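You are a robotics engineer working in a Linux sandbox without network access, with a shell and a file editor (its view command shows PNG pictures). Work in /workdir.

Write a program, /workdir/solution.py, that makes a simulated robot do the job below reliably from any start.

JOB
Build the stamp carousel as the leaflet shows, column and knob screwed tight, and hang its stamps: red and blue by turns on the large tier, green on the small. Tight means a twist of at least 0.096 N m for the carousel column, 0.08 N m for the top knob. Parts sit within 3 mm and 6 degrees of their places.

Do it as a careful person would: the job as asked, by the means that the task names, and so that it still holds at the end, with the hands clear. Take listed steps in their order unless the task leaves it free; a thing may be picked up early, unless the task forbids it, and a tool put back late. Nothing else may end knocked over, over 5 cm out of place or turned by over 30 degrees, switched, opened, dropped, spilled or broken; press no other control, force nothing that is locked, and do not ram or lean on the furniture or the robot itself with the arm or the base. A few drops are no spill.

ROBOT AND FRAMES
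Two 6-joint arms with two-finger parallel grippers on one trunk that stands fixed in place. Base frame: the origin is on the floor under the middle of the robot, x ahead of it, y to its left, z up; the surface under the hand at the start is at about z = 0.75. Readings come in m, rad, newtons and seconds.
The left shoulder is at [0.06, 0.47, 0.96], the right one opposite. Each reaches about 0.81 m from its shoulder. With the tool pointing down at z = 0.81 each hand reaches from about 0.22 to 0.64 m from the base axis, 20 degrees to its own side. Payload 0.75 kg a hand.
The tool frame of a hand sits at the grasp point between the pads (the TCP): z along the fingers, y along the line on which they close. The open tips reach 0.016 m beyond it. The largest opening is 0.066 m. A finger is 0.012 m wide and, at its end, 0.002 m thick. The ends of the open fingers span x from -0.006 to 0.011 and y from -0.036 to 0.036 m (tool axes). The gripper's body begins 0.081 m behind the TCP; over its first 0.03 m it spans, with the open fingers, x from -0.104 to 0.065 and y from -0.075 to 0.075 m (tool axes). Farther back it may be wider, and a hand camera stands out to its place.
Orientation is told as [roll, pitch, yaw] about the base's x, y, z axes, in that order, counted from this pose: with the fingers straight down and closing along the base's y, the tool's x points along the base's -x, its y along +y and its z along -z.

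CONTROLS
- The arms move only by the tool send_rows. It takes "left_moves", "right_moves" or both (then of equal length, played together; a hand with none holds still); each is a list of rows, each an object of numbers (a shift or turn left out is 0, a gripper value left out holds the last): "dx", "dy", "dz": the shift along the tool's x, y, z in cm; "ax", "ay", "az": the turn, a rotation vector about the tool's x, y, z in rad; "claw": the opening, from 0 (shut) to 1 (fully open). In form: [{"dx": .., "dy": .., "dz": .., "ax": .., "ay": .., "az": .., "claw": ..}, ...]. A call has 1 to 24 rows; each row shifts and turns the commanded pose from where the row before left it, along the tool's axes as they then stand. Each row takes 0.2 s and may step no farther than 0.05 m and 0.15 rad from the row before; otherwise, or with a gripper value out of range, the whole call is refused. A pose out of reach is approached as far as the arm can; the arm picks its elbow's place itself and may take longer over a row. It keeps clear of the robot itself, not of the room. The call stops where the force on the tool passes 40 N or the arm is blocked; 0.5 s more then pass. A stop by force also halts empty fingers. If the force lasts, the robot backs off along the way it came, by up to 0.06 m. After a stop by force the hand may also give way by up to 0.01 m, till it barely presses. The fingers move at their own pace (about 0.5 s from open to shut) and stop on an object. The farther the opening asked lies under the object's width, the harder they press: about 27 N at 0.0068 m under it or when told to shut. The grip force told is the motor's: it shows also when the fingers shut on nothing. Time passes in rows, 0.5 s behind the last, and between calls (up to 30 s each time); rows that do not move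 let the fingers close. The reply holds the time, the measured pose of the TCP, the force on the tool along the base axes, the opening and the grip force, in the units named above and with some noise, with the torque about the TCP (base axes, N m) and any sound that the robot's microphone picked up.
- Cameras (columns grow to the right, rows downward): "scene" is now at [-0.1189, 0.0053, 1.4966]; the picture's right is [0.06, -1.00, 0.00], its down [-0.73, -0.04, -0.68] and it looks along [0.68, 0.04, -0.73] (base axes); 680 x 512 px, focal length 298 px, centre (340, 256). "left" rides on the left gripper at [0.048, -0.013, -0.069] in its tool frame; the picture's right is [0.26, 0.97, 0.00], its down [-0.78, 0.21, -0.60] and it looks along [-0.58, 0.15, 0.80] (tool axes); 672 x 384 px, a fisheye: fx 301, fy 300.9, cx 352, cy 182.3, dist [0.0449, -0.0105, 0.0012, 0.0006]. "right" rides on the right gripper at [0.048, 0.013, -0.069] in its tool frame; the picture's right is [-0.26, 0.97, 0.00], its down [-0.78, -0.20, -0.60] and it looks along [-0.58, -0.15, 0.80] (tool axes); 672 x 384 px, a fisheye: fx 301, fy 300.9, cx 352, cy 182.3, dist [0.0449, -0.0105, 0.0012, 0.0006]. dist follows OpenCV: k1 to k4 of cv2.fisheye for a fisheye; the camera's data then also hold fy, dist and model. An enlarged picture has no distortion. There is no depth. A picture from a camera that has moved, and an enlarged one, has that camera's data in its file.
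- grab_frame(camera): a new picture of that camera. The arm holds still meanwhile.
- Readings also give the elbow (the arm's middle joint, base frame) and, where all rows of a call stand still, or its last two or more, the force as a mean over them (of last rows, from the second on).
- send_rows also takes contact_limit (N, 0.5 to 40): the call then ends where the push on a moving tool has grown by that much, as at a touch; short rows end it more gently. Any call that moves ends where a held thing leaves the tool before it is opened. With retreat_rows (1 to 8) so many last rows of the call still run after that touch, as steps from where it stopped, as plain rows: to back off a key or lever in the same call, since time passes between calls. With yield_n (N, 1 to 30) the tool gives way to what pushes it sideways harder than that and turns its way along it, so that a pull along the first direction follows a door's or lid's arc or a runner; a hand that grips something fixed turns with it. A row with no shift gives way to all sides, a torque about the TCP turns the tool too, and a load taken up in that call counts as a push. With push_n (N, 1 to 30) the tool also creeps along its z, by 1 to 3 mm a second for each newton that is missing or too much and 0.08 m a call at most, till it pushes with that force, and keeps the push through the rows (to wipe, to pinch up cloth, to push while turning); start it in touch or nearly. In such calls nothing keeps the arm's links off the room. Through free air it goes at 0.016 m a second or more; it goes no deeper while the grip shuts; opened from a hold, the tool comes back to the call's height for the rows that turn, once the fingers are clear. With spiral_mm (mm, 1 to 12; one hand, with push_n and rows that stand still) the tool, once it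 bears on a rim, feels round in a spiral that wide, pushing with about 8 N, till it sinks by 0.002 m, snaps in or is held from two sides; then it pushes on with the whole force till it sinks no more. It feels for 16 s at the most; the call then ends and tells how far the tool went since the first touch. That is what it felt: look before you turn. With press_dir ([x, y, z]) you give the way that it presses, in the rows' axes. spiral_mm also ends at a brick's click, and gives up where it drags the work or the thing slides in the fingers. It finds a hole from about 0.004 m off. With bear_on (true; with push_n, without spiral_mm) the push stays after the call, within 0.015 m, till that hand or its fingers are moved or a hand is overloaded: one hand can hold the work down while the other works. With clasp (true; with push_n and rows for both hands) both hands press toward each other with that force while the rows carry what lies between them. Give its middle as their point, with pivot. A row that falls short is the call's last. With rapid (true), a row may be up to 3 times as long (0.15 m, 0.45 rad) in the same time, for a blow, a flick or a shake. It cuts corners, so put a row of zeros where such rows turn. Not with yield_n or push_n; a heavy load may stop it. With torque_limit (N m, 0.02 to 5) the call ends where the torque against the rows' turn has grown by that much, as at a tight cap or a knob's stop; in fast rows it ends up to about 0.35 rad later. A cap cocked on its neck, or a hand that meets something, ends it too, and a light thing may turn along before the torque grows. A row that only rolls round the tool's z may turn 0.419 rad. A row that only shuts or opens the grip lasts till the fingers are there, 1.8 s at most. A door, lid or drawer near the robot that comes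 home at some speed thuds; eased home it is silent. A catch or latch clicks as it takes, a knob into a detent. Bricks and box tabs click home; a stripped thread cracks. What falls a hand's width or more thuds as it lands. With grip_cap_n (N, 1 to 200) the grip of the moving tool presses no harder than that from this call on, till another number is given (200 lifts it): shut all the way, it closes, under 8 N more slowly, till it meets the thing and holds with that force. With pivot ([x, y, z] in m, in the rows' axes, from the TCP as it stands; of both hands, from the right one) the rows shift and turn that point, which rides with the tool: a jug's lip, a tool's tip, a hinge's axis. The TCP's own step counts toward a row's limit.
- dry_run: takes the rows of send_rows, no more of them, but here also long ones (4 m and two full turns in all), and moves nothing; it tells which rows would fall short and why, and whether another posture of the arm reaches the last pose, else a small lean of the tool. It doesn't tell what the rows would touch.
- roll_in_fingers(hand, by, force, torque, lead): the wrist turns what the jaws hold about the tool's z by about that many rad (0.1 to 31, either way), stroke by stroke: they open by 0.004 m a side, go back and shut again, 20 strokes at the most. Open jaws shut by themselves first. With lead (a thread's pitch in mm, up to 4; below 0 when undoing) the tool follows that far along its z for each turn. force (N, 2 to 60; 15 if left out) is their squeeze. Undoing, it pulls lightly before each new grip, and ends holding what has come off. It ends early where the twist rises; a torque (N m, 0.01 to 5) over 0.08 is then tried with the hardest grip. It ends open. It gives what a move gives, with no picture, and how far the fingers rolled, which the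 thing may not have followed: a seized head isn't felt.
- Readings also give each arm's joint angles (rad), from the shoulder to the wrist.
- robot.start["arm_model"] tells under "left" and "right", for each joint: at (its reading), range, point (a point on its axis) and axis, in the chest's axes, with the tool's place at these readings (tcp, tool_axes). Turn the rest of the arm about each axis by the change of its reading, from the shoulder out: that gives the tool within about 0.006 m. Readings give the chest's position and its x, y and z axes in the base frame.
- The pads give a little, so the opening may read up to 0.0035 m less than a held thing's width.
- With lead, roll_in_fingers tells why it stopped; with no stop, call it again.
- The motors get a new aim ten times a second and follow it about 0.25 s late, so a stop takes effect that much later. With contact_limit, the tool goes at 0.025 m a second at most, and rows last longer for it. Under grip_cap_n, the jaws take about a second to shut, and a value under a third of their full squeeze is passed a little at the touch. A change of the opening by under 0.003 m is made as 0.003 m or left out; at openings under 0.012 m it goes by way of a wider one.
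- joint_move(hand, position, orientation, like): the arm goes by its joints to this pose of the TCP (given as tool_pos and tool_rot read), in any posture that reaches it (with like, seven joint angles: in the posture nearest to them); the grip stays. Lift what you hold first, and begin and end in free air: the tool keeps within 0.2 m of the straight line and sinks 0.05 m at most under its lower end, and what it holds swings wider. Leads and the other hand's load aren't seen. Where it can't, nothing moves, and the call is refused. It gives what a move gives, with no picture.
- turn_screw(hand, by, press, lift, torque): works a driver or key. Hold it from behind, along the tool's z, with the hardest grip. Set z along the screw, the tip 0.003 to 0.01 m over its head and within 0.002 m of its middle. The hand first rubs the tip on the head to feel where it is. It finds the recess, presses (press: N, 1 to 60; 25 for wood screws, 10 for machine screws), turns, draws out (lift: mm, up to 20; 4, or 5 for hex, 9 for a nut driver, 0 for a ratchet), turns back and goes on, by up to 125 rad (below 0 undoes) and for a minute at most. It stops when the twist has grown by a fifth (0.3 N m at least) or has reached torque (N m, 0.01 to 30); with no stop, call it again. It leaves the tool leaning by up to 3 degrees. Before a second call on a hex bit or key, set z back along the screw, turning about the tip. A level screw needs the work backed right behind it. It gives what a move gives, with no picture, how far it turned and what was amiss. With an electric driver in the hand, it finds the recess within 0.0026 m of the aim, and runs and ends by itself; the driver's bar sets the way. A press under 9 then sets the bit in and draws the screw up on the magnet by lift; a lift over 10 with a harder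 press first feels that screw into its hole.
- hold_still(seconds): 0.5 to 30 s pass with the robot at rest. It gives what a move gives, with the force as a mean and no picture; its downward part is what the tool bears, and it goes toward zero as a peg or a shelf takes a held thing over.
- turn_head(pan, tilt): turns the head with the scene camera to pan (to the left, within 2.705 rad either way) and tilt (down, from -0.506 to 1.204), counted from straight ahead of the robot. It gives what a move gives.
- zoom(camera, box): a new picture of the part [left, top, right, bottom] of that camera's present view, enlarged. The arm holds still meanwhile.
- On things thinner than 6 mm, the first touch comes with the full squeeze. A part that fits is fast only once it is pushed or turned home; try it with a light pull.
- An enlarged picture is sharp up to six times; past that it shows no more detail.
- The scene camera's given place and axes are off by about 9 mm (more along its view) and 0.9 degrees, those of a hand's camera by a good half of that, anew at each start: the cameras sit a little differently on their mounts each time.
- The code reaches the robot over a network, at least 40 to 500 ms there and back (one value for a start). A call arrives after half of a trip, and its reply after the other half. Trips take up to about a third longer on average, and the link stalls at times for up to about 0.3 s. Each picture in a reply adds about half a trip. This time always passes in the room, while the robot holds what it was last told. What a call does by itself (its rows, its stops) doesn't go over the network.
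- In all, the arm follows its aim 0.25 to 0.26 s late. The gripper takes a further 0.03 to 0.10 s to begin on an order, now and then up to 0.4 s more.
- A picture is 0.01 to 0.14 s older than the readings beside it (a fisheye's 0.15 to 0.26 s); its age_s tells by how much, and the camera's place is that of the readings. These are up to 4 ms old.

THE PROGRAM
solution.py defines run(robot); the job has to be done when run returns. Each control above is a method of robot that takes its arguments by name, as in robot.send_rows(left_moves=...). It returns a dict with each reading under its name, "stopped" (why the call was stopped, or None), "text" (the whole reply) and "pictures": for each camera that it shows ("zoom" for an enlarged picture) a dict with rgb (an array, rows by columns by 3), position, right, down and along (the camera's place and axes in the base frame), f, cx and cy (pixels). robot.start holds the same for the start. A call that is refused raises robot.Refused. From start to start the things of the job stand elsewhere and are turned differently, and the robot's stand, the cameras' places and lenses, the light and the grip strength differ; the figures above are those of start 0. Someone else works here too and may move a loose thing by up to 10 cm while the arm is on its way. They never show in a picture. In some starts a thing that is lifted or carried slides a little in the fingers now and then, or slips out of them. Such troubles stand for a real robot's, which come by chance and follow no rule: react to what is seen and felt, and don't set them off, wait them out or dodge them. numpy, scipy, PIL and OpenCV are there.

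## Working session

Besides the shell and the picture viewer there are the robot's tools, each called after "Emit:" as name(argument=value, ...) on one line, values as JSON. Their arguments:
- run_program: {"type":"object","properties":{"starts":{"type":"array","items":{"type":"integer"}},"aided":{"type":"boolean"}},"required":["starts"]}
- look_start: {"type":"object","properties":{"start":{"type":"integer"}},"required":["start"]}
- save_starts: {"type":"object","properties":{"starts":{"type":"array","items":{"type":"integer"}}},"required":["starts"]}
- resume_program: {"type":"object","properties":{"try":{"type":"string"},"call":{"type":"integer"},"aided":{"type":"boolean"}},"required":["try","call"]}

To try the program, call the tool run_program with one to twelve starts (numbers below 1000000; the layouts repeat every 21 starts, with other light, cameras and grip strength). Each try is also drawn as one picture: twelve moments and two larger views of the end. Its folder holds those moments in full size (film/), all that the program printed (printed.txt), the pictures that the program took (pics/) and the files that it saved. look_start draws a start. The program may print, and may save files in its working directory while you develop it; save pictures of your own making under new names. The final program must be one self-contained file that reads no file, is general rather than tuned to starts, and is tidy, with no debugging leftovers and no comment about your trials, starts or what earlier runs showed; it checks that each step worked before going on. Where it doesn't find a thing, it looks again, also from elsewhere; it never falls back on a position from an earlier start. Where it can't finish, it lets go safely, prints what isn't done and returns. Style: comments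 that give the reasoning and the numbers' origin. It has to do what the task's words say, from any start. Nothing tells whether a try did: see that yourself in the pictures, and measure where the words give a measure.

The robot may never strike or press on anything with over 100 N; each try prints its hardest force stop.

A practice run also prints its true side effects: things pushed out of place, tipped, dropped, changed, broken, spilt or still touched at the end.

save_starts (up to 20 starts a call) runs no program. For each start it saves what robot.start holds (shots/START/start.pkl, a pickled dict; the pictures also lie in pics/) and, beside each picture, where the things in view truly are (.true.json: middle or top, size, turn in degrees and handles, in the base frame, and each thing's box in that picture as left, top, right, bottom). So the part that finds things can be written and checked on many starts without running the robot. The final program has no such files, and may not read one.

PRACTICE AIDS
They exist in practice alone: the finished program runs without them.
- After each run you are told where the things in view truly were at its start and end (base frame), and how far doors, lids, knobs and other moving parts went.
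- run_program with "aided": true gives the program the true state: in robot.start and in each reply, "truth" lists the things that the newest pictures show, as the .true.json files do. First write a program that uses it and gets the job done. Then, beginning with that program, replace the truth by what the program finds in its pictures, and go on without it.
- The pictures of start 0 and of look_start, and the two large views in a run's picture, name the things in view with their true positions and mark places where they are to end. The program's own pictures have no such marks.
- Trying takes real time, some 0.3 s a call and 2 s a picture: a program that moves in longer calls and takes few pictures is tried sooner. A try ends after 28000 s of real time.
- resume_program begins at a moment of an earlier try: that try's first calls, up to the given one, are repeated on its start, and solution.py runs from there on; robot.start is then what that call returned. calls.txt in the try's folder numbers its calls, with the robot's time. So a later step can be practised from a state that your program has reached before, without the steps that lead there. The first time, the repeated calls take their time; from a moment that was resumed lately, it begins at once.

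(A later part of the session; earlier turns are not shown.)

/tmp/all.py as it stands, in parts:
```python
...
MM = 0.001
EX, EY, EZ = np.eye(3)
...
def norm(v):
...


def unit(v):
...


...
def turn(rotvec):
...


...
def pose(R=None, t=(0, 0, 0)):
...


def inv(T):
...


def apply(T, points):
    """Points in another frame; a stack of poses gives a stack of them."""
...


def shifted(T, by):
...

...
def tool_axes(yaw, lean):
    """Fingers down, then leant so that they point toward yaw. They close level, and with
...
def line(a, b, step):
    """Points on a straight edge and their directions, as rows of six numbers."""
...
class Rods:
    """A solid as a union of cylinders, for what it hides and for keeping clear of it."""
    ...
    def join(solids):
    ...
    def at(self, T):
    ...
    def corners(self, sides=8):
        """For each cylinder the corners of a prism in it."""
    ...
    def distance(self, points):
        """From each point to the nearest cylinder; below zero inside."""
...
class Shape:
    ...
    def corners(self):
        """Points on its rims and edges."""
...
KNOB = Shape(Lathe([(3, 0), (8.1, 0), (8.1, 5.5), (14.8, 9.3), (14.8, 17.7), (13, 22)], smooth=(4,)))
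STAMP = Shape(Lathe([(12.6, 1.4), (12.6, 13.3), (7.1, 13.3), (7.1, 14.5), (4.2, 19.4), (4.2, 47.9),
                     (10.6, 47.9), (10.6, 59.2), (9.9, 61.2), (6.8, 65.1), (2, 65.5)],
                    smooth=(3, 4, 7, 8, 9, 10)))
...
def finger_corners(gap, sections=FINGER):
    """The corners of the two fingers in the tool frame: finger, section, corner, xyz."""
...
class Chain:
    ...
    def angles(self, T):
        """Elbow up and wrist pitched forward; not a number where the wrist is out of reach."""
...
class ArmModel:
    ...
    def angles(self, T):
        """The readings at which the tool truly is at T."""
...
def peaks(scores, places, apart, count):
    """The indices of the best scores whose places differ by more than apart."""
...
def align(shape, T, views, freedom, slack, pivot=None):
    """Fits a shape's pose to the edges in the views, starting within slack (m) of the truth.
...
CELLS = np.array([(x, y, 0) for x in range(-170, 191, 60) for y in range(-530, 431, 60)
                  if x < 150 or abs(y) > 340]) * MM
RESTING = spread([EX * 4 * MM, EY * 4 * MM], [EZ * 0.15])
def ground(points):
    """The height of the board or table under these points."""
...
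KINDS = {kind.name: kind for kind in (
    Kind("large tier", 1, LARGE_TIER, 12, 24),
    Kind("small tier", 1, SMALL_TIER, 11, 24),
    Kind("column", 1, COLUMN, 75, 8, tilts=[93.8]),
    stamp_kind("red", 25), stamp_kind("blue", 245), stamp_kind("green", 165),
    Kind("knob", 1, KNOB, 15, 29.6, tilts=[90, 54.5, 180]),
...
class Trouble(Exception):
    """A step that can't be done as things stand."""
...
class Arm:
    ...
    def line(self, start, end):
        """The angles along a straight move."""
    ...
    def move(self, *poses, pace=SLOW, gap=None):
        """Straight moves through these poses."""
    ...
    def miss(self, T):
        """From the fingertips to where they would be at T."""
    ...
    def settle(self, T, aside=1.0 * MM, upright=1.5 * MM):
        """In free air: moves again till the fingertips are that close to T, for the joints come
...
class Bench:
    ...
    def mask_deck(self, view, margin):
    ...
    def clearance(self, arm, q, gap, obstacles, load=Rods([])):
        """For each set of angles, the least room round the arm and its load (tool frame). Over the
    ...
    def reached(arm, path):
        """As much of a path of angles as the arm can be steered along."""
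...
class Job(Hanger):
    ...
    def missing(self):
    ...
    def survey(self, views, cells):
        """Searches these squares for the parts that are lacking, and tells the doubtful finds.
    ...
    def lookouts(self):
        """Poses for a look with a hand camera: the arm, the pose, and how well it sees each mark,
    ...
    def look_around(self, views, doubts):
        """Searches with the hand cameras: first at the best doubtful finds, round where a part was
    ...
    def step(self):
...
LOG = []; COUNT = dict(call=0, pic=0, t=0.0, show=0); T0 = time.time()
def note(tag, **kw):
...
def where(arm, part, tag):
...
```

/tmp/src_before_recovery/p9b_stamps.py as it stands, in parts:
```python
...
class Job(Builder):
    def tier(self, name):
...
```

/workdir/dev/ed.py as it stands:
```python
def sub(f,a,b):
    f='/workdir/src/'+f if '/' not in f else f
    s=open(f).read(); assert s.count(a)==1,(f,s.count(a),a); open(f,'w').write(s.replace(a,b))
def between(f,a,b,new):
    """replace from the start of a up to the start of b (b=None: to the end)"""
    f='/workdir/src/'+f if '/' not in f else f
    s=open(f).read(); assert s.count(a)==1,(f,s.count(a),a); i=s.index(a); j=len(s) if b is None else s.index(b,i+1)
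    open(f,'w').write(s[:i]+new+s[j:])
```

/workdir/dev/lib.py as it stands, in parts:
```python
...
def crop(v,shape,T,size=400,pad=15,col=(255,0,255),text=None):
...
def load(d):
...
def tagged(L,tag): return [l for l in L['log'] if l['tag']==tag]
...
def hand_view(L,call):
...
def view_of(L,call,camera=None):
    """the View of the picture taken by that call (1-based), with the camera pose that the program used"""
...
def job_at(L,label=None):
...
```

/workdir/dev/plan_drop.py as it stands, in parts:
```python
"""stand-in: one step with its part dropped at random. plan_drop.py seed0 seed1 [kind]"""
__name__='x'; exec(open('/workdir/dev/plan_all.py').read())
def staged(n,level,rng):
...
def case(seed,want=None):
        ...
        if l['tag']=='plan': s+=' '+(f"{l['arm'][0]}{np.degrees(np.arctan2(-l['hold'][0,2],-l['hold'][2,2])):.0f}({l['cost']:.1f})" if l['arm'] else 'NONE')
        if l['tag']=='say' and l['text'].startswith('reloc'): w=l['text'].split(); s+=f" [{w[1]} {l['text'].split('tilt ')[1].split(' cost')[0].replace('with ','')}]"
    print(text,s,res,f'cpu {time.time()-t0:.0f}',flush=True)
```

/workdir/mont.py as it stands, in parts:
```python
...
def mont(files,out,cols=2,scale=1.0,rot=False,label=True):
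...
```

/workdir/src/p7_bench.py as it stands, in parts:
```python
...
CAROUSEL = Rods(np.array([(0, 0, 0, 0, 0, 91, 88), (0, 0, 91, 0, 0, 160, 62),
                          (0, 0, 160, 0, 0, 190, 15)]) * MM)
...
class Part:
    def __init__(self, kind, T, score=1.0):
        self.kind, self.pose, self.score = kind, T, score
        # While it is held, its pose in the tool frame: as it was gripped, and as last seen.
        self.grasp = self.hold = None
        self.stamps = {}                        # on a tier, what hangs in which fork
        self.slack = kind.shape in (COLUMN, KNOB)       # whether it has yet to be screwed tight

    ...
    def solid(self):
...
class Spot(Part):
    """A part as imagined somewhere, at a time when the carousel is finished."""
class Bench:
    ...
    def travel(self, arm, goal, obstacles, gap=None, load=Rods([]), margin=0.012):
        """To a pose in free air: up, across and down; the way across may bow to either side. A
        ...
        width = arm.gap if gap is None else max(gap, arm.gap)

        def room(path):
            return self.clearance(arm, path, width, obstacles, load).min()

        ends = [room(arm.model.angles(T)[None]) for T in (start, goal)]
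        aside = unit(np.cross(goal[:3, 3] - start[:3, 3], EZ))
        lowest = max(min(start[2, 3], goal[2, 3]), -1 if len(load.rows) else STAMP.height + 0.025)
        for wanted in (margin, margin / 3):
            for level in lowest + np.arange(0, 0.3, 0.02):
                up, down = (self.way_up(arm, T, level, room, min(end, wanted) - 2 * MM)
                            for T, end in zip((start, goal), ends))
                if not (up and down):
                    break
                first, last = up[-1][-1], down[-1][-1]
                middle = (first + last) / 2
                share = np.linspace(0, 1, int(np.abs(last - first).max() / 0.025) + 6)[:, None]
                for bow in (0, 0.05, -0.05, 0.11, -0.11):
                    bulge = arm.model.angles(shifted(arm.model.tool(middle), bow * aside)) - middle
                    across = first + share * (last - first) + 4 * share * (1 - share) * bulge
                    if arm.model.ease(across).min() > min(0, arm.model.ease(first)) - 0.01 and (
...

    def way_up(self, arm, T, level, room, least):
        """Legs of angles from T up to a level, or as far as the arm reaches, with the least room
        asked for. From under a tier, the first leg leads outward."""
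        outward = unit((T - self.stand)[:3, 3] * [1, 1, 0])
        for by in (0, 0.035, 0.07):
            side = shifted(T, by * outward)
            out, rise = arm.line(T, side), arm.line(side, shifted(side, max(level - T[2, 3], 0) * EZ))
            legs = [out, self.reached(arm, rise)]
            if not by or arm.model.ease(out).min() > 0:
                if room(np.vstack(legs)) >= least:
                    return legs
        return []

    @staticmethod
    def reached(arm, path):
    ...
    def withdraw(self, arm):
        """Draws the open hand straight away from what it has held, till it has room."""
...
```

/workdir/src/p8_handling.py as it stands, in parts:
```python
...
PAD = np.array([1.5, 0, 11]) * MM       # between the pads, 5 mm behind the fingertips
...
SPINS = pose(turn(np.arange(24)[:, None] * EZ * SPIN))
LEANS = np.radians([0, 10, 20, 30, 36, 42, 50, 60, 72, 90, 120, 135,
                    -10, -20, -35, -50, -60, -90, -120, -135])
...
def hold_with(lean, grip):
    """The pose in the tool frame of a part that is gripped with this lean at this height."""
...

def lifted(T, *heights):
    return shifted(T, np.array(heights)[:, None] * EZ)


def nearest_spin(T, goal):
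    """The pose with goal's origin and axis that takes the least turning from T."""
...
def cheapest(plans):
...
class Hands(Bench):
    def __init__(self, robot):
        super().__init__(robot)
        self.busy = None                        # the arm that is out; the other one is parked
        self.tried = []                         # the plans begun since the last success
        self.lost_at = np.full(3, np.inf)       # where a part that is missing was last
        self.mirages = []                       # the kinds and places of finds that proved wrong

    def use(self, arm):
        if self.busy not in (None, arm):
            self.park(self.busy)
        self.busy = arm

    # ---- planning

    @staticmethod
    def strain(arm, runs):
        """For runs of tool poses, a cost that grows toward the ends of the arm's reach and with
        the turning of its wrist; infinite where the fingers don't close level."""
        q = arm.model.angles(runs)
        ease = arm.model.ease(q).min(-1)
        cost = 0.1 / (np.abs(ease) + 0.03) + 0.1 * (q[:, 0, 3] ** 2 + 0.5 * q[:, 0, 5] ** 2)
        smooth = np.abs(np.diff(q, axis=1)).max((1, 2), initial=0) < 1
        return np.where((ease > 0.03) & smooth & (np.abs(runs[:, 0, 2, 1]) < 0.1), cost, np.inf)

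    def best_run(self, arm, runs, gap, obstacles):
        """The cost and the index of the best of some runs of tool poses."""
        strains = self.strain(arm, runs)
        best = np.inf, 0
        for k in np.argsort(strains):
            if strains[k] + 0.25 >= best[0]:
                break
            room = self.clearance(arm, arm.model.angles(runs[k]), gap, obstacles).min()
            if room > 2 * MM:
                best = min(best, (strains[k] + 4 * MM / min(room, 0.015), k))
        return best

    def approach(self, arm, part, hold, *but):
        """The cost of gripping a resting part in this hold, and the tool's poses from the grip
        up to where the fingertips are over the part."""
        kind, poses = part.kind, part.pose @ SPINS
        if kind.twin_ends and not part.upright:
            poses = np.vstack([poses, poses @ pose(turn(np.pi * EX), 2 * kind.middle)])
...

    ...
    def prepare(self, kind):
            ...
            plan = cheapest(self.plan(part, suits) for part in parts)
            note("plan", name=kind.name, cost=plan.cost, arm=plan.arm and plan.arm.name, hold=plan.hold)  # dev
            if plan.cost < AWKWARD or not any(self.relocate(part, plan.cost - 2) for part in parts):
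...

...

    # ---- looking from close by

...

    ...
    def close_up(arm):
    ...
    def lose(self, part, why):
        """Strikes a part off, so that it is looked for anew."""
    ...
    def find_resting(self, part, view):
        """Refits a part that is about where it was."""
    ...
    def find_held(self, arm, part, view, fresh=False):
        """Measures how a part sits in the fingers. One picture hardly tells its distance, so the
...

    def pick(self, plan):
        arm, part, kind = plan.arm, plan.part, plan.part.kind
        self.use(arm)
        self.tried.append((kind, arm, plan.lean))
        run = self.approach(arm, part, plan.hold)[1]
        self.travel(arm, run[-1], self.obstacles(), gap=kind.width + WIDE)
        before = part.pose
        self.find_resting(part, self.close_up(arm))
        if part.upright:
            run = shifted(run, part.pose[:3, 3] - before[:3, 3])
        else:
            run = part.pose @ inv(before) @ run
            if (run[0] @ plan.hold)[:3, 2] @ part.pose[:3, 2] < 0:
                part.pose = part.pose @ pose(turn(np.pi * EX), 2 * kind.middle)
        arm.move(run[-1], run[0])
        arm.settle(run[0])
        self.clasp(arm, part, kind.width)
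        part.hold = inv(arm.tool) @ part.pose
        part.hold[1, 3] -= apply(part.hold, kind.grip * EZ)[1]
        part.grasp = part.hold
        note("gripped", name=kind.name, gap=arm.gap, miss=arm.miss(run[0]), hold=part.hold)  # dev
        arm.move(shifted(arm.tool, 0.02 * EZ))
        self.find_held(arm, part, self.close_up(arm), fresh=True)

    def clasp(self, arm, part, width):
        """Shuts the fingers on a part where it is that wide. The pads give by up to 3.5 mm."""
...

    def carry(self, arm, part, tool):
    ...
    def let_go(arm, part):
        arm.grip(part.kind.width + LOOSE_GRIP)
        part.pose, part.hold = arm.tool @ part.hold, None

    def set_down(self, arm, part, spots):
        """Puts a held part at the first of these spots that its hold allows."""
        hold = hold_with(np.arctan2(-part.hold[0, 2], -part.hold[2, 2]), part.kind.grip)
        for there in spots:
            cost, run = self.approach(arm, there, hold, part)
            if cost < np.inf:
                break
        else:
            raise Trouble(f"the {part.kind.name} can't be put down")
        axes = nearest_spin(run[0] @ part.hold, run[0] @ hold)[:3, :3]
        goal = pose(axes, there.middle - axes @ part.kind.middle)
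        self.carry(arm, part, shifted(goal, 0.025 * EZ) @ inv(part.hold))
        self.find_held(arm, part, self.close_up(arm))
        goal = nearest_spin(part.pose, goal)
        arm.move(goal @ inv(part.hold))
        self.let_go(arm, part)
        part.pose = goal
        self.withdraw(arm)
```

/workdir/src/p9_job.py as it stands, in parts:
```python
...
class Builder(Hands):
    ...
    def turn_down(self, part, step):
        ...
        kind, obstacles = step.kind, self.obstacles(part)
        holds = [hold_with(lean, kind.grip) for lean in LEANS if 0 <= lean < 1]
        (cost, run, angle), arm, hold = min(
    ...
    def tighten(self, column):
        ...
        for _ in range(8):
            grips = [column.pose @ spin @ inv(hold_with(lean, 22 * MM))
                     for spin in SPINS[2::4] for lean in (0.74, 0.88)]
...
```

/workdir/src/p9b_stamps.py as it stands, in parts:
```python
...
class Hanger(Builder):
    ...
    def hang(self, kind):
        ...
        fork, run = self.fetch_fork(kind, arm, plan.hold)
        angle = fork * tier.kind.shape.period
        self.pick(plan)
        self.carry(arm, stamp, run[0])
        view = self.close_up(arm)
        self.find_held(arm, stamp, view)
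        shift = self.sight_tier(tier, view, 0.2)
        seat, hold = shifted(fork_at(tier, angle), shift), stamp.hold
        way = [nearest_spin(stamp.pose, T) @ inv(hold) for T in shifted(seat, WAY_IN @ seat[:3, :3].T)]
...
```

```bash
cd /workdir && cat > /tmp/e3.py <<'EOF'
import sys; sys.path.insert(0,'/workdir/dev')
from ed import *
between('p8_handling.py','LEANS = np.radians','def lifted','''LEANS = np.radians([0, 10, 20, 30, 36, 42, 50, 60, 72, 90, 120, 135, 150, 180,
                    -10, -20, -35, -50, -60, -90, -120, -135, -150])
WIDE, LOOSE_GRIP = 14 * MM, 10 * MM     # what the fingers open by, to take a part and to leave it
AWKWARD = 9.0           # the cost of a plan beyond which the part is rather put elsewhere first
NOWHERE = np.full(3, np.inf)
Plan = namedtuple("Plan", "cost part arm grip")
NO_PLAN = Plan(np.inf, None, None, None)


class Grip(namedtuple("Grip", "lean height width")):
    @property
    def hold(self):
        """The pose in the tool frame of a part that is gripped so."""
        return pose(tool_axes(0, self.lean).T, PAD) @ pose(t=-self.height * EZ)


def grips_for(kind):
    """The ways to grip a kind of part on its way to its place, the best first."""
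    return [Grip(lean, kind.grip, kind.width) for lean in sorted(LEANS, key=lambda a: abs(a - kind.lean))]


def any_grips(kind):
    """These, and those that only serve to move it: a stamp that lies awkwardly has its neck free."""
    necks = [Grip(lean, 33 * MM, 8.4 * MM) for lean in (np.pi / 2, -np.pi / 2)]
    return grips_for(kind) + necks * (kind.shape is STAMP)


''')
sub('p8_handling.py',"self.lost_at = np.full(3, np.inf)       #","self.lost_at = NOWHERE                  #")
between('p8_handling.py','''    @staticmethod
    def strain''','    def best_run','''    @staticmethod
    def strain(arm, runs):
        """For runs of tool poses, a cost that grows toward the ends of the arm's reach, with the
        turning of its wrist and where the fingers don't close level."""
        q = arm.model.angles(runs)
        ease = arm.model.ease(q).min(-1)
        cost = (0.1 / (np.abs(ease) + 0.03) + 0.1 * (q[:, 0, 3] ** 2 + 0.5 * q[:, 0, 5] ** 2)
                + 8 * runs[:, 0, 2, 1] ** 2)
        smooth = np.abs(np.diff(q, axis=1)).max((1, 2), initial=0) < 1
        return np.where((ease > 0.03) & smooth, cost, np.inf)

''')
between('p8_handling.py','    def approach(self','    # ---- looking from close by','''    def approach(self, arm, part, grip, *but):
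        """The cost of gripping a resting part so, and the tool's poses from the grip up to where the
        fingertips are over the part. They keep 2 mm over the ground if 4 mm higher will do."""
        kind, poses = part.kind, part.pose @ SPINS
        if kind.twin_ends and not part.upright:
            poses = np.vstack([poses, poses @ pose(turn(np.pi * EX), 2 * kind.middle)])
        tools = poses @ inv(grip.hold)
        tools = tools[np.abs(tools[:, 2, 1]) < 0.75]
        up = unit(EZ - tools[:, 2:3, 1] * tools[:, :3, 1])
        tips = apply(tools, finger_corners(grip.width + WIDE)[:, 0].reshape(-1, 3))[..., 2].min(1)
        rise = np.clip((ground(part.middle) + 2 * MM - tips) / up[:, 2], 0, 4 * MM)
        over = (part.solid.corners()[..., 2].max() + 0.014 - tips) / up[:, 2]
        runs = shifted(tools[:, None], np.linspace(rise, over, 3, axis=1)[..., None] * up[:, None])
        cost, k = self.best_run(arm, runs, grip.width + WIDE, self.obstacles(part, *but))
        return cost, runs[k]

    def way_in(self, kind, arm, hold):
        """The cost of bringing a part to its place in this hold, and the tool's poses for it."""
        raise NotImplementedError

    def suits(self, kind):
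        """What each arm and grip costs at the place of a kind's next part."""
        usable = grips_for(kind)
        return lru_cache(None)(
            lambda arm, grip: self.way_in(kind, arm, grip.hold)[0] if grip in usable else np.inf)

    def plan(self, part, suits, *but):
        """The best arm and grip for a part. One that has just gone wrong costs more."""
        kind, best = part.kind, NO_PLAN
        for grip in any_grips(kind):
            for arm in self.arms:
                cost = 2 * (grip.lean - kind.lean) ** 2 + 0.5 * self.tried.count((kind, arm, grip))
                cost += suits(arm, grip) if cost < best.cost else np.inf
                cost += self.approach(arm, part, grip, *but)[0] if cost < best.cost else np.inf
                best = cheapest([best, Plan(cost, part, arm, grip)])
        return best

    def free_spots(self, part, shun=NOWHERE):
        """For each way to rest, the part imagined at places on the board that have room for it and
        are 15 cm from a point to shun. Unless it stands, it is turned eight ways at the best four."""
        spots = np.array([(x, y, 0) for x in range(-95, 111, 20) for y in range(-310, 311, 20)]) * MM
        spots = spots[norm(spots - shun) > 0.15]
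        obstacles = Rods.join([self.obstacles(part), CAROUSEL.at(self.stand)])
        room = np.min([self.room(spots + z * EZ, obstacles) for z in (0.005, 0.04, 0.07)], axis=0)
        room = np.minimum(room - part.kind.shape.radius - 0.012, 0.04)
        spots = spots[peaks(room * (1 - norm(spots - part.middle)), spots, 0.06, 18)]
        return [[Spot(part.kind, pose(t=spot)) for spot in spots]] + [
            [Spot(part.kind, pose(t=spot) @ spin @ rest) for spot in spots[:4] for spin in SPINS[::3]]
            for rest in part.kind.rests[1:]]

    def relocate(self, part, limit=np.inf, shun=NOWHERE):
        """Sets a part down where the way on from there costs least, and less than the limit; standing,
        if it can be stood up. Tells whether there was such a place."""
        kind, suits = part.kind, self.suits(part.kind)
        taking = lru_cache(None)(lambda arm, grip: self.approach(arm, part, grip)[0])
        if all(taking(arm, grip) == np.inf for grip in any_grips(kind) for arm in self.arms):
            return False
        for spots in self.free_spots(part, shun)[:1 if part.upright else None]:
            ways = [(self.plan(there, taking, part), there) for there in spots]
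            costs = [min(self.plan(there, suits, part).cost, 99) + 0.01 * plan.cost for plan, there in ways
                     if plan.cost < np.inf]
            ways = [way for way in ways if way[0].cost < np.inf]
            if min(costs, default=np.inf) < limit:
                plan, there = ways[np.argmin(costs)]
                note("say", text=f"relocating {kind.name} to {(there.middle * 1e3).round()} tilt {there.pose[2, 2]:.1f} with {plan.arm.name} lean {plan.grip.lean:.2f} at {plan.grip.height * 1e3:.0f} cost {plan.cost:.1f} later {min(costs):.1f}")  # dev
                self.pick(plan._replace(part=part))
                self.set_down(plan.arm, part, [there, *spots])
                return True
        return False

    def in_the_way(self, part):
        """The fewest of its nearest neighbours without which a part could be gripped; the one that
        settles it comes first."""
        near = sorted((other for other in self.loose if other is not part),
                      key=lambda other: other.solid.distance(part.middle))
        for n in range(min(5, len(near))):
            if self.plan(part, lambda arm, grip: 0, *near[:n + 1]).cost < np.inf:
                return near[n::-1]
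        return []

    def prepare(self, kind):
        """A plan for taking the handiest part of a kind to its place. If there is no good one, such
        a part is first put elsewhere, or else one that is in its way."""
        for _ in range(6):
            parts, suits = [part for part in self.loose if part.kind is kind], self.suits(kind)
            if not parts:
                raise Trouble(f"no {kind.name} is to be found")
            plan = cheapest(self.plan(part, suits) for part in parts)
            note("plan", name=kind.name, cost=plan.cost, arm=plan.arm and plan.arm.name, hold=plan.grip and plan.grip.hold)  # dev
            if plan.cost < AWKWARD or not any(self.relocate(part, plan.cost - 2) for part in parts):
                if plan.cost < np.inf:
                    return plan
                if not any(self.relocate(other, shun=part.middle)
                           for part in parts for other in self.in_the_way(part)):
                    self.lose(parts[0], "can't be got at")
        raise Trouble(f"neither hand gets at the {kind.name}")

    def make_room(self):
        """Moves the small parts that the tiers would put out of easy reach."""
        for part in [part for part in self.loose if part.upright and part.kind.shape.radius < 0.02]:
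            suits = self.suits(part.kind)
            now = self.plan(part, suits).cost
            later = self.plan(Spot(part.kind, part.pose), suits, part).cost
            if later > now + 1.5:
                self.relocate(part, min(later - 1, AWKWARD))

''')
between('p8_handling.py','    def pick(self','    def clasp','''    def pick(self, plan):
        _, part, arm, grip = plan
        self.use(arm)
        self.tried.append((part.kind, arm, grip))
        run = self.approach(arm, part, grip)[1]
        self.travel(arm, run[-1], self.obstacles(), gap=grip.width + WIDE)
        before = part.pose
        self.find_resting(part, self.close_up(arm))
        if part.upright:
            run = shifted(run, part.pose[:3, 3] - before[:3, 3])
        else:
            run = part.pose @ inv(before) @ run
            if (run[0] @ grip.hold)[:3, 2] @ part.pose[:3, 2] < 0:
                part.pose = part.pose @ pose(turn(np.pi * EX), 2 * part.kind.middle)
        arm.move(run[-1], run[0])
        arm.settle(run[0])
        self.clasp(arm, part, grip.width)
        part.grip, part.hold = grip, inv(arm.tool) @ part.pose
        part.hold[1, 3] -= apply(part.hold, grip.height * EZ)[1]
        part.grasp = part.hold
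        note("gripped", name=part.kind.name, gap=arm.gap, miss=arm.miss(run[0]), hold=part.hold)  # dev
        arm.move(shifted(arm.tool, 0.02 * EZ))
        self.find_held(arm, part, self.close_up(arm), fresh=True)

''')
sub('p8_handling.py','arm.grip(part.kind.width + LOOSE_GRIP)','arm.grip(part.grip.width + LOOSE_GRIP)')
between('p8_handling.py','    def set_down',None,'''    def set_down(self, arm, part, spots):
        """Puts a held part at the first of these spots that its hold allows."""
        grip = part.grip._replace(lean=np.arctan2(-part.hold[0, 2], -part.hold[2, 2]))
        for there in spots:
            cost, run = self.approach(arm, there, grip, part)
            if cost < np.inf:
                break
        else:
            raise Trouble(f"the {part.kind.name} can't be put down")
        axes = nearest_spin(run[0] @ part.hold, run[0] @ grip.hold)[:3, :3]
        goal = pose(axes, there.middle - axes @ part.kind.middle)
        self.carry(arm, part, shifted(goal, 0.025 * EZ) @ inv(part.hold))
        self.find_held(arm, part, self.close_up(arm))
        goal = nearest_spin(part.pose, goal)
        arm.move(goal @ inv(part.hold))
        self.let_go(arm, part)
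        part.pose = goal
        self.withdraw(arm)
''')
sub('p7_bench.py','''        # While it is held, its pose in the tool frame: as it was gripped, and as last seen.
        self.grasp = self.hold = None''','''        # While it is held: the grip, and its pose in the tool frame as gripped and as last seen.
        self.grip = self.grasp = self.hold = None''')
s=open('/workdir/src/p9_job.py').read()
s=s.replace('plan.hold','plan.grip.hold').replace('holds = [hold_with(lean, kind.grip) for lean in LEANS if 0 <= lean < 1]','holds = [grip.hold for grip in grips_for(kind) if 0 <= grip.lean < 1]')
s=s.replace('inv(hold_with(lean, 22 * MM))','inv(Grip(lean, 22 * MM, 23 * MM).hold)')
open('/workdir/src/p9_job.py','w').write(s)
sub('p9b_stamps.py','plan.hold','plan.grip.hold')
sub('/workdir/dev/plan_drop.py',".split(' cost')[0].replace('with ','')",".split(' cost')[0].replace('with ','').replace('lean ','').replace('eft','').replace('ight','')")
EOF
python3 /tmp/e3.py && python3 build.py && (timeout 560 python3 dev/plan_drop.py 0 25 > /tmp/o1.txt 2>&1 & timeout 560 python3 dev/plan_drop.py 25 50 > /tmp/o2.txt 2>&1; wait); cat /tmp/o1.txt /tmp/o2.txt | grep -a "NONE\|TROUBLE\|rror" | cut -c1-260
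```

```text
0 lay16 lv14 blue stamp r1 [  23. -125.   12.]  NONE [green 1.0 r 0.35 at 56] NONE [blue -0.0 l -1.57 at 33] r72(2.7) ok cpu 27
1 lay7 lv6 knob r1 [ 89. -72.  15.]  NONE [green 1.0 r 0.35 at 56] NONE [blue 1.0 r 0.35 at 56] NONE [green 1.0 r 0.52 at 56] NONE [green 1.0 l 0.35 at 56] NONE [green 1.0 l 0.52 at 56] NONE [blue 1.0 r 0.17 at 56] TROUBLE neither hand gets at the knob ['build
4 lay14 lv4 small tier r0 [77. 66.  8.]  l-0(1.2) TROUBLE the left arm finds no way ['build', 'thread', 'line_up', 'carry', 'travel'] cpu 5
6 lay7 lv6 knob r1 [ 76. -85.  15.]  NONE [blue 1.0 r 0.35 at 56] NONE [green 1.0 r 0.35 at 56] NONE [green 1.0 r 0.52 at 56] NONE [red 1.0 l 0.52 at 56] NONE [red 1.0 l 0.35 at 56] NONE [red 1.0 r 0.35 at 56] TROUBLE neither hand gets at the knob ['build', 'c
17 lay14 lv7 red stamp r1 [ -37. -162.   12.]  NONE [blue 1.0 r 0.52 at 56] NONE [red 1.0 r 1.57 at 56] r36(1.3) TROUBLE the right arm finds no way ['hang', 'carry', 'travel'] cpu 17
18 lay16 lv6 knob r3 [ 84. -78.  11.]  NONE [knob -1.0 l 3.14 at 15] TROUBLE the left arm finds no way ['build', 'catch_thread', 'prepare', '<genexpr>', 'relocate', 'pick', 'travel'] cpu 5
19 lay9 lv6 knob r1 [ 93. -59.  15.]  NONE TROUBLE the knob can't be got at ['build', 'catch_thread', 'prepare', 'lose'] cpu 2
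22 lay14 lv6 knob r3 [120. -76.  11.]  NONE [green 1.0 r 0.52 at 56] NONE [knob -1.0 l -2.62 at 15] TROUBLE the left arm finds no way ['build', 'catch_thread', 'prepare', '<genexpr>', 'relocate', 'pick', 'travel'] cpu 15
23 lay0 lv10 red stamp r1 [  27. -187.   12.]  NONE [red 1.0 r 1.57 at 56] r30(1.3) ok cpu 12
28 lay12 lv7 red stamp r1 [  16. -186.   12.]  NONE [blue 1.0 r 0.35 at 56] NONE [red -0.0 l 1.57 at 33] l50(1.4) ok cpu 37
29 lay19 lv0 column r1 [31. 79. 10.]  [bush 1.0 l 0.00 at 8] [bush 1.0 l -0.17 at 8] NONE [column -0.1 l -1.57 at 75] l-50(5.6) ok cpu 73
32 lay16 lv5 bush r1 [-145.  -30.   -2.]  NONE TROUBLE the bush can't be got at ['build', 'thread', 'prepare', 'lose'] cpu 13
33 lay16 lv6 knob r3 [ 65. -90.  11.]  NONE [knob -1.0 l 3.14 at 15] NONE [knob 0.0 l 2.36 at 15] l-35(4.0) ok cpu 28
35 lay2 lv6 knob r1 [129.  -2.  15.]  NONE TROUBLE the knob can't be got at ['build', 'catch_thread', 'prepare', 'lose'] cpu 2
38 lay3 lv6 knob r2 [110. -74.  13.]  l42(7.5) TROUBLE the left arm finds no way ['build', 'catch_thread', 'pick', 'travel'] cpu 1
39 lay19 lv6 knob r3 [118. -90.  11.]  NONE [green 1.0 r 0.35 at 56] NONE [knob -1.0 r -2.62 at 15] NONE [knob -1.0 r 2.62 at 15] NONE [knob -1.0 r -2.62 at 15] NONE [knob -1.0 r 2.62 at 15] NONE [knob -1.0 r -2.62 at 15] TROUBLE neither hand gets at the knob 
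42 lay0 lv14 blue stamp r1 [  85. -118.   12.]  NONE [green 1.0 r 0.35 at 56] NONE [green 1.0 r 0.52 at 56] NONE [blue -0.0 r 1.57 at 33] r42(1.6) ok cpu 36
44 lay12 lv5 bush r0 [75. -9.  5.]  NONE TROUBLE the bush can't be got at ['build', 'thread', 'prepare', 'lose'] cpu 13
47 lay0 lv14 blue stamp r1 [ 41. -89.  12.]  NONE TROUBLE the blue stamp can't be got at ['hang', 'prepare', 'lose'] cpu 3
48 lay2 lv6 knob r1 [117.   1.  15.]  l72(9.8) [knob 0.0 l 1.26 at 15] TROUBLE the left arm finds no way ['build', 'catch_thread', 'prepare', '<genexpr>', 'relocate', 'set_down', 'carry', 'travel'] cpu 9
49 lay0 lv6 knob r1 [ 12. -85.  15.]  NONE TROUBLE the knob can't be got at ['build', 'catch_thread', 'prepare', 'lose'] cpu 3
```

```bash
cd /workdir && cat > /tmp/d1.py <<'EOF'
import sys; args=sys.argv[1:]; sys.argv=['x','0','0']
exec(open('/workdir/dev/plan_drop.py').read())
_tr=Bench.travel
def travel(self,arm,goal,obstacles,gap=None,load=Rods([]),margin=.012):
    try: return _tr(self,arm,goal,obstacles,gap,load,margin)
    except Trouble:
        start=arm.tool; width=arm.gap if gap is None else max(gap,arm.gap)
        room=lambda path:self.clearance(arm,path,width,obstacles,load).min()
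        for nm,T in(('start',start),('goal',goal)):
            q=arm.model.angles(T); print(' ',nm,(T[:3,3]*1e3).round(),'z',T[:3,2],'q',q,'ease %.2f room %.1f'%(arm.model.ease(q),room(q[None])*1e3))
            out=unit((T-self.stand)[:3,3]*[1,1,0])
            for nm,w in (('up',EZ),('out',out),('back',-T[:3,2])):
                p=self.reached(arm,arm.line(T,shifted(T,.16*w))); print('    ',nm,(self.clearance(arm,p,width,obstacles,load)*1e3).round().astype(int))
        raise
Bench.travel=travel
for seed in map(int,args):
    F,b,text=case(seed); print(text)
    try: b.step()
    except Trouble as e: print(e)
EOF
python3 /tmp/d1.py 4 17 18 22 38 48
```

```text
4 lay14 lv4 small tier r0 [77. 66.  8.]
  start [78. 67. 42.] z [-0. -0. -1.] q [-0.45  0.86  1.3   0.    0.99 -1.16] ease 0.50 room -0.7
     up [-1  3  3  4  3  3 -2 -3  2  9 16 23 25 25 25 25 25 25 25 25 25 25]
     out [ -1   2  -2  -9 -15 -15 -15 -18 -24 -30 -36 -42 -47 -47 -47 -47 -47 -47 -47 -47 -47]
     back [-1  3  3  4  3  2 -4 -2  5 12 19 25 25 25 25 25 25 25 25 25 25]
  goal [  1.  -1. 220.] z [ 0.  0. -1.] q [-0.66  0.54  1.2  -0.    1.41  0.13] ease 0.73 room 18.7
     up [ 19  26  34  42  49  56  63  71  78  85  93 100 108 115 123 130 138 145 145 146 146 148]
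     out [19 19 15 15 16 16 18 19 20 22 26 32 38 32 27]
     back [ 19  26  34  42  49  56  63  71  78  85  93 100 108 115 123 130 138 145 145 146 146 148]
the left arm finds no way
17 lay14 lv7 red stamp r1 [ -37. -162.   12.]
  start [  85. -315.   85.] z [-0.    0.59 -0.81] q [ 0.48  0.9   1.19  0.75  0.88 -1.53] ease 0.45 room 38.9
     up [39 41 40 40 40 40 40 42 44 48 52 57 63 69 75 92 92 92 92 92 92 92]
     out [39 46 47 45 43 41 40 40 42 46 49 53 57 63 63 61 59 57 55 53 51]
     back [ 39  45  49  52  56  59  63  66  71  73  74  76  78  81  85  89  93 123 127 129 129 129]
  goal [ -25. -107.   99.] z [ 0.27  0.52 -0.81] q [ 1.02  0.98  0.98  0.09  0.55 -0.13] ease 0.25 room -2.4
     up [-2 -4 -3 -1  0  7  9 16 23 30 35 33 32 32 32 33 35 39 43 49 55 61]
     out [-2 -5 -5 -5  1  5 13 20 28 36 44 46 42 37 31]
     back [ -2  -6  -4  -5  -1   1   7  13  20  26  33  41  48  55  63  70  78 165 169 174 178 181]
the right arm finds no way
18 lay16 lv6 knob r3 [ 84. -78.  11.]
  start [-152.  481.  313.] z [ 0.01 -0.01 -1.  ] q [ 0.79 -0.19  1.7   0.    1.64  0.29] ease 0.50 room 163.2
     up [163 166 170 173 177 270 278 286 293 301 308 316 324 331 339 340 342 344 346 348]
     out [163 166 169 172 175 179 182 186 234 235 235 235 234 234 235 235 236 237 238 239 241]
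     back [163 166 170 173 177 270 278 286 293 301 308 316 324 331 339 341 342 344 346 348]
  goal [ 86. -79.  52.] z [ 0.  0. -1.] q [-0.76  1.11  0.74  0.01  1.3  -0.02] ease 0.24 room 3.5
     up [ 3 -1  5  0  3 11 18 18 18 18 18 18 18 18 18 18 18 18 18 18 18 18]
     out [ 3 -2 -5 -5 -5]
     back [ 3 -1  5  0  3 11 18 18 18 18 18 18 18 18 18 18 18 18 18 18 18 18]
the left arm finds no way
22 lay14 lv6 knob r3 [120. -76.  11.]
  start [-186.  446.  325.] z [ 0. -0. -1.] q [ 0.79 -0.19  1.7   0.    1.64  0.29] ease 0.50 room 163.2
     up [163 166 170 173 177 270 278 286 293 301 308 316 324 331 339 346 354 362 369 377]
     out [163 165 167 170 172 175 178 182 185 233 233 233 232 232 232 232 233 234 235 236 237]
     back [163 166 170 173 177 270 278 286 293 301 308 316 324 331 339 346 354 362 369 377]
  goal [117. -78.  54.] z [ 0.4   0.3  -0.87] q [-0.81  1.2   0.67  0.55  1.26 -1.63] ease 0.16 room 2.6
     up [ 3  0  5  8 12 15 20 25 30 32 32 32 32 32 32 32 32 32 32 32 34 38]
     out [3 4 6 6]
     back [ 3 -1  0  4  4  6 11 15 19 19 20 24 25 29 32 35 38 42 45 48 52 55]
the left arm finds no way
38 lay3 lv6 knob r2 [110. -74.  13.]
  start [-166.  493.  338.] z [ 0.01  0.01 -1.  ] q [ 0.79 -0.19  1.7  -0.    1.64  0.29] ease 0.50 room 163.2
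     up [163 166 170 174 178 270 278 286 293 301 308 316 324 331 339 346 354 362 367 370]
     out [163 166 168 171 174 178 181 185 232 233 233 233 233 232 232 233 233 234 235 236 238]
     back [163 166 170 173 177 270 278 286 293 301 308 316 323 331 339 346 354 361 368 370]
  goal [ 87. -86.  69.] z [ 0.35  0.24 -0.9 ] q [-0.92  1.2   0.63  0.45  1.31  0.26] ease 0.16 room 3.4
     up [ 3  5  1  2 10 18 22 23 24 28 31 33 36 39 42 46 51 56 61]
     out [3 4 2]
     back [ 3  3  3  2  8 15 23 31 35 39 42 45 47 48 50 51 54 58 62 68 73]
the left arm finds no way
48 lay2 lv6 knob r1 [117.   1.  15.]
  start [111.  -6.  44.] z [ 0.13  0.37 -0.92] q [-0.66  1.15  0.75  0.39  1.41  1.86] ease 0.21 room 3.6
     up [ 4  3  3 -1  5 12 16 22 26 26 26 26 26 26 26 26 26 26 26 26 26 26]
     out [  4   3  -5 -13 -21 -29]
     back [ 4  6  7  5  9  7  8 10 13 14 17 19 22 24 27 30 33 36]
  goal [ 25. 239.  50.] z [-0.   -0.31 -0.95] q [ 0.09  0.6   1.75 -0.4   0.88 -1.21] ease 0.58 room 67.5
     up [ 67  72  76  80  85  89  91  93  96  99 102 102 102 102 102 102 102 102 102 102 102]
     out [67 67 66 67 67 67 65 63 62 61 60 60 61 62 63 66 69 74 78 83 89]
     back [ 67  71  75  78  82  87  91  93  96  99 102 102 102 102 103 103 103 104 104 105 105 106]
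the left arm finds no way
```

```bash
cd /workdir && cat > /tmp/e4.py <<'EOF'
import sys; sys.path.insert(0,'/workdir/dev')
from ed import *
sub('p7_bench.py','''        for wanted in (margin, margin / 3):
            for level in lowest + np.arange(0, 0.3, 0.02):
                up, down = (self.way_up(arm, T, level, room, min(end, wanted) - 2 * MM)
                            for T, end in zip((start, goal), ends))
''','''        # The sizes of the hand and the parts are taken generously, so in the end no room will do.
        for wanted, tightest in ((margin, margin), (margin / 3, margin / 3), (margin / 3, -MM)):
            for level in lowest + np.arange(0, 0.3, 0.02):
                up, down = (self.way_up(arm, T, level, room, min(end, tightest) - 2 * MM)
                            for T, end in zip((start, goal), ends))
''')
between('p7_bench.py','    def way_up','''    @staticmethod
    def reached''','''    def way_up(self, arm, T, level, room, least):
        """Legs of angles from T up to a level, or as far as the arm reaches, with the least room
        asked for. From under a tier, the first leg leads out to one side or back."""
        out = unit((T - self.stand)[:3, 3] * [1, 1, 0])
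        along, back = np.cross(EZ, out), -T[:3, 2]
        for by in (0 * out, 0.015 * out, 0.035 * out, 0.07 * back, 0.07 * out, 0.03 * along, -0.03 * along):
            side = shifted(T, by)
            legs = [arm.line(T, side),
                    self.reached(arm, arm.line(side, shifted(side, max(level - side[2, 3], 0) * EZ)))]
            if (not by.any() or arm.model.ease(legs[0]).min() > 0) and room(np.vstack(legs)) >= least:
                return legs
        return []

''')
sub('p8_handling.py','''        room = np.minimum(room - part.kind.shape.radius - 0.012, 0.04)
        spots = spots[peaks(room * (1 - norm(spots - part.middle)), spots, 0.06, 18)]
        return [[Spot(part.kind, pose(t=spot)) for spot in spots]] + [
            [Spot(part.kind, pose(t=spot) @ spin @ rest) for spot in spots[:4] for spin in SPINS[::3]]
            for rest in part.kind.rests[1:]]
''','''        room -= part.kind.shape.radius + 0.012
        near, roomy = (spots[peaks(np.minimum(room, most) * (1 - norm(spots - part.middle)), spots, 0.06, n)]
                       for most, n in ((0.04, 18), (0.1, 4)))
        return [[Spot(part.kind, pose(t=spot)) for spot in near]] + [
            [Spot(part.kind, pose(t=spot) @ spin @ rest) for spot in roomy for spin in SPINS[::3]]
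            for rest in part.kind.rests[1:]]
''')
sub('p8_handling.py','it is turned eight ways at the best four','it is turned eight ways at the roomiest four')
sub('p9b_stamps.py','''        angle = fork * tier.kind.shape.period
        self.pick(plan)
''','''        angle = fork * tier.kind.shape.period
        foot = apply(run[0] @ plan.grip.hold, 0.01 * EZ)
        for other in self.loose:
            if other is not stamp and other.solid.distance(foot) < 0.022 and self.relocate(other, shun=foot):
                return
        self.pick(plan)
''')
EOF
python3 /tmp/e4.py && python3 build.py && (timeout 570 python3 dev/plan_drop.py 0 25 > /tmp/o1.txt 2>&1 & timeout 570 python3 dev/plan_drop.py 25 50 > /tmp/o2.txt 2>&1; wait); cat /tmp/o1.txt /tmp/o2.txt | grep -a "TROUBLE\|rror" | sed 's/ at 56//g' | cut -c1-300
```

```text
1 lay7 lv6 knob r1 [ 89. -72.  15.]  NONE [green 1.0 r 0.35] NONE [blue 1.0 r 0.35] NONE [green 1.0 r 0.52] NONE [green 1.0 l 0.35] NONE [green 1.0 l 0.52] NONE [blue 1.0 r 0.17] TROUBLE neither hand gets at the knob ['build', 'catch_thread', 'prepare'] cpu 85
6 lay7 lv6 knob r1 [ 76. -85.  15.]  NONE [blue 1.0 r 0.35] NONE [green 1.0 r 0.35] NONE [green 1.0 r 0.52] NONE [red 1.0 l 0.52] NONE [red 1.0 l 0.35] NONE [red 1.0 r 0.35] TROUBLE neither hand gets at the knob ['build', 'catch_thread', 'prepare'] cpu 86
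19 lay9 lv6 knob r1 [ 93. -59.  15.]  NONE TROUBLE the knob can't be got at ['build', 'catch_thread', 'prepare', 'lose'] cpu 2
32 lay16 lv5 bush r1 [-145.  -30.   -2.]  NONE TROUBLE the bush can't be got at ['build', 'thread', 'prepare', 'lose'] cpu 11
35 lay2 lv6 knob r1 [129.  -2.  15.]  NONE TROUBLE the knob can't be got at ['build', 'catch_thread', 'prepare', 'lose'] cpu 2
39 lay19 lv6 knob r3 [118. -90.  11.]  NONE [green 1.0 r 0.35] NONE [blue 1.0 r 0.35] NONE [knob -1.0 r -2.62 at 15] NONE [knob -1.0 r -2.62 at 15] NONE [knob -1.0 r -2.36 at 15] NONE [knob -1.0 r -2.62 at 15] TROUBLE neither hand gets at the knob ['build', 'catch_thread', 'prepare'] cpu 45
44 lay12 lv5 bush r0 [75. -9.  5.]  NONE TROUBLE the bush can't be got at ['build', 'thread', 'prepare', 'lose'] cpu 12
47 lay0 lv14 blue stamp r1 [ 41. -89.  12.]  NONE TROUBLE the blue stamp can't be got at ['hang', 'prepare', 'lose'] cpu 3
49 lay0 lv6 knob r1 [ 12. -85.  15.]  NONE TROUBLE the knob can't be got at ['build', 'catch_thread', 'prepare', 'lose'] cpu 2
```

```bash
cd /workdir && cat > /tmp/e5.py <<'EOF'
import sys; sys.path.insert(0,'/workdir/dev')
from ed import *
between('p8_handling.py','            ways = [(self.plan(there, taking','                note("say", text=f"relocating','''            plans = [self.plan(there, taking, part) for there in spots]
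            plans = [plan for plan in plans if plan.cost < np.inf]
            # With no direct way on from any, the first will do: it may be turned over there.
            costs = [min(self.plan(plan.part, suits, part).cost + 0.1 * plan.cost, 99) for plan in plans]
            if min(costs, default=np.inf) < limit:
                plan = plans[np.argmin(costs)]
                there = plan.part  # dev
''')
sub('p8_handling.py','self.set_down(plan.arm, part, [there, *spots])','self.set_down(plan.arm, part, [plan.part, *spots])')
EOF
python3 /tmp/e5.py && cat > dev/b_stock.py <<'EOF'
"""replays the scene survey of a take_stock: b_stock.py RUN label [kinds to forget]"""
exec(open('/workdir/dev/lib.py').read())
L=load(sys.argv[1]); label=sys.argv[2]; b=job_at(L,label); c=[s for s in tagged(L,'state') if s['label']==label][-1]['call']
calls=[l for l in tagged(L,'call') if l['call']<=c]; j=max(l['call'] for l in calls if l['name']=='joint_move')
Z=[l['call'] for l in calls if l['call']>j and l['name']=='zoom']; Z=Z[3:6] if j<3 else Z[:3]
V=[view_of(L,z) for z in Z]
for v in V: b.mask_deck(v,.004)
for p in list(b.loose):
    if 'all' in sys.argv[3:] or p.kind.name in sys.argv[3:]: b.loose.remove(p)
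LOG.clear(); t=time.time(); D=b.survey(V,CELLS); print(sys.argv[1:],f'{time.time()-t:.0f}s',[l['text'][6:] for l in LOG if l['tag']=='say' and 'stamp' not in l['text'] and 'tier' not in l['text']], 'tilts',[round(p.pose[2,2],1) for p in b.loose if p.kind.shape is KNOB])
for k in b.missing(): print('  missing',k.name,[(f'{p.score:.2f}',(p.middle*1e3).round().tolist(),round(p.pose[2,2],1)) for p in sorted([p for p in D if p.kind is k],key=score)[::-1][:4]])
if b.missing():
    Job.use=lambda *a:None; Job.travel=lambda s,arm,T,*a,**k:print('   lookout',arm.name,(T[:3,3]*1e3).round(),T[:3,2]); Job.survey=lambda *a:[]; Job.close_up=lambda *a:None
    t=time.time(); b.lookouts=(lambda f:lambda:f)(b.lookouts()); print('  lookouts',len(b.lookouts()),f'{time.time()-t:.0f}s'); _r=range; range=lambda *a:_r(*a) if a!=(12,) else _r(4); b.look_around(V,D)
EOF
(python3 dev/b_stock.py 018_start3 stock79 all; python3 dev/b_stock.py 018_start12 stock352 knob;  python3 dev/b_stock.py 018_start0 stock397 knob; python3 dev/b_stock.py 018_start0 stock635 knob) > /tmp/o1.txt 2>&1 & (python3 dev/b_stock.py 018_start12 stock69 all; python3 dev/b_stock.py 018_start2 stock380 knob; python3 dev/b_stock.py 018_start2 stock54 all;  python3 dev/b_stock.py 018_start0 stock517 knob) > /tmp/o2.txt 2>&1; wait; cat /tmp/o1.txt /tmp/o2.txt | cut -c1-330
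```

```text
['018_start3', 'stock79', 'all'] 20s ['column [111. 313.  74.] 0.76 ', 'knob [ 119. -116.   11.] 0.82 ', 'bush [-108.   30.    5.] 0.93 ', 'bush [-40. 115.   5.] 0.92 '] tilts [np.float64(1.0)]
  missing sleeve [('0.53', [218.0, -382.0, -4.0], np.float64(0.0)), ('0.53', [199.0, -532.0, -4.0], np.float64(0.0)), ('0.51', [215.0, -372.0, 13.0], np.float64(1.0)), ('0.47', [113.0, 354.0, -4.0], np.float64(0.0))]
  lookouts 428 2s
   lookout left [-100.  270.  120.] [-0.38  0.08 -0.92]
   lookout right [  60. -360.  120.] [-0.34  0.19 -0.92]
   lookout left [-100.  -90.  120.] [ 0.21  0.32 -0.92]
   lookout left [ 60. 180. 120.] [-0.05  0.39 -0.92]
['018_start12', 'stock352', 'knob'] 1s ['knob [ 71. -67.  11.] 0.82 lying'] tilts [np.float64(-1.0)]
['018_start0', 'stock397', 'knob'] 1s ['knob [  75. -102.   11.] 0.83 lying'] tilts [np.float64(-1.0)]
['018_start0', 'stock635', 'knob'] 1s ['knob [ 46. 149.  11.] 0.86 lying'] tilts [np.float64(-1.0)]
['018_start12', 'stock69', 'all'] 27s ['knob [ 120. -108.   11.] 0.82 ', 'bush [-40. 115.   5.] 0.94 ', 'bush [103.  15.   5.] 0.92 ', 'sleeve [152. 345.  25.] 0.77 '] tilts [np.float64(1.0)]
  missing column [('0.64', [112.0, 313.0, 74.0], np.float64(1.0)), ('0.57', [146.0, -103.0, 74.0], np.float64(1.0)), ('0.53', [139.0, 331.0, 74.0], np.float64(1.0)), ('0.51', [182.0, -502.0, -2.0], np.float64(-0.1))]
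  lookouts 503 2s
   lookout left [-180.   90.  120.] [ 0.1  -0.01 -1.  ]
   lookout left [-20. 270. 120.] [-0.3  -0.25 -0.92]
   lookout right [-180. -270.  120.] [ 0.1   0.01 -1.  ]
   lookout left [ 60. -90. 120.] [-0.05 -0.09 -1.  ]
['018_start2', 'stock380', 'knob'] 20s ['knob [ 24. 143.  13.] 0.81 lying'] tilts [np.float64(0.6)]
['018_start2', 'stock54', 'all'] 17s ['column [111. 313.  74.] 0.74 ', 'knob [126. -19.  11.] 0.88 ', 'bush [-40. 115.   5.] 0.93 ', 'sleeve [108. 389.  13.] 0.83 ', 'bush [-136.   78.   -2.] 0.87 lying'] tilts [np.float64(1.0)]
['018_start0', 'stock517', 'knob'] 1s ['knob [-54. 150.  11.] 0.85 lying'] tilts [np.float64(-1.0)]
```

```bash
cd /workdir && cat > /tmp/d2.py <<'EOF'
exec(open('/workdir/dev/lib.py').read())
L=load('018_start3'); b=job_at(L,'stock79'); b.loose=[p for p in b.loose if p.kind.name!='sleeve']
v=view_of(L,7); b.mask_deck(v,.004); k=KINDS['sleeve']
T=pose(turn(np.pi/2*EZ),(.114,.374,-.012))@k.rests[1]
f0=align(k.shape,T,[v],RESTING,.004); print('unmasked',f0.score,f0.weakest,f0.seen,apply(f0.pose,k.middle))
D=b.survey([v],CELLS[:1]); f=align(k.shape,f0.pose,[v],RESTING,.002); print('masked',f.score,f.weakest,f.seen)
im=crop(v,k.shape,f0.pose,500,60); w=copy.copy(v); w.rgb=(v.rgb*(1-.6*v.covered[...,None])).astype(np.uint8); im2=crop(w,k.shape,f0.pose,500,60)
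out=[im,im2]
for l in tagged(L,'say'):
    if l['text'].startswith('lookout left') and l['call']<80:
        h,tool=hand_view(L,l['call']+1); b.survey([h],CELLS[:1]); g=align(k.shape,f0.pose,[h],RESTING,.004); print(l['text'][:40],f'{g.score:.2f} {g.weakest:.2f} {g.seen:.2f} dist {norm(h.eye-T[:3,3]):.2f}')
        if g.seen>.3: last=crop(h,k.shape,g.pose,500,40)
mont(out+[last],'/tmp/a.png',3,1)
EOF
python3 /tmp/d2.py
```

```text
unmasked 0.6927714718568843 0.5587512515800048 1.0 [ 0.11  0.37 -0.  ]
masked 0.7302366779953879 0.5998573578048602 0.7391304347826086
lookout left [-150.    0.  130.] cells 3 0.00 0.00 0.00 dist 0.51
lookout left [-50.   0. 220.] cells 30 f 0.00 0.00 0.00 dist 0.50
lookout left [-150. -100.  130.] cells 3 0.00 0.00 0.00 dist 0.58
lookout left [-50. 100. 130.] cells 34 f 0.46 0.23 0.38 dist 0.36
lookout left [-50. 200. 130.] cells 36 f 0.59 0.45 0.37 dist 0.31
lookout left [-50. 300. 130.] cells 32 f 0.63 0.48 0.86 dist 0.28
```

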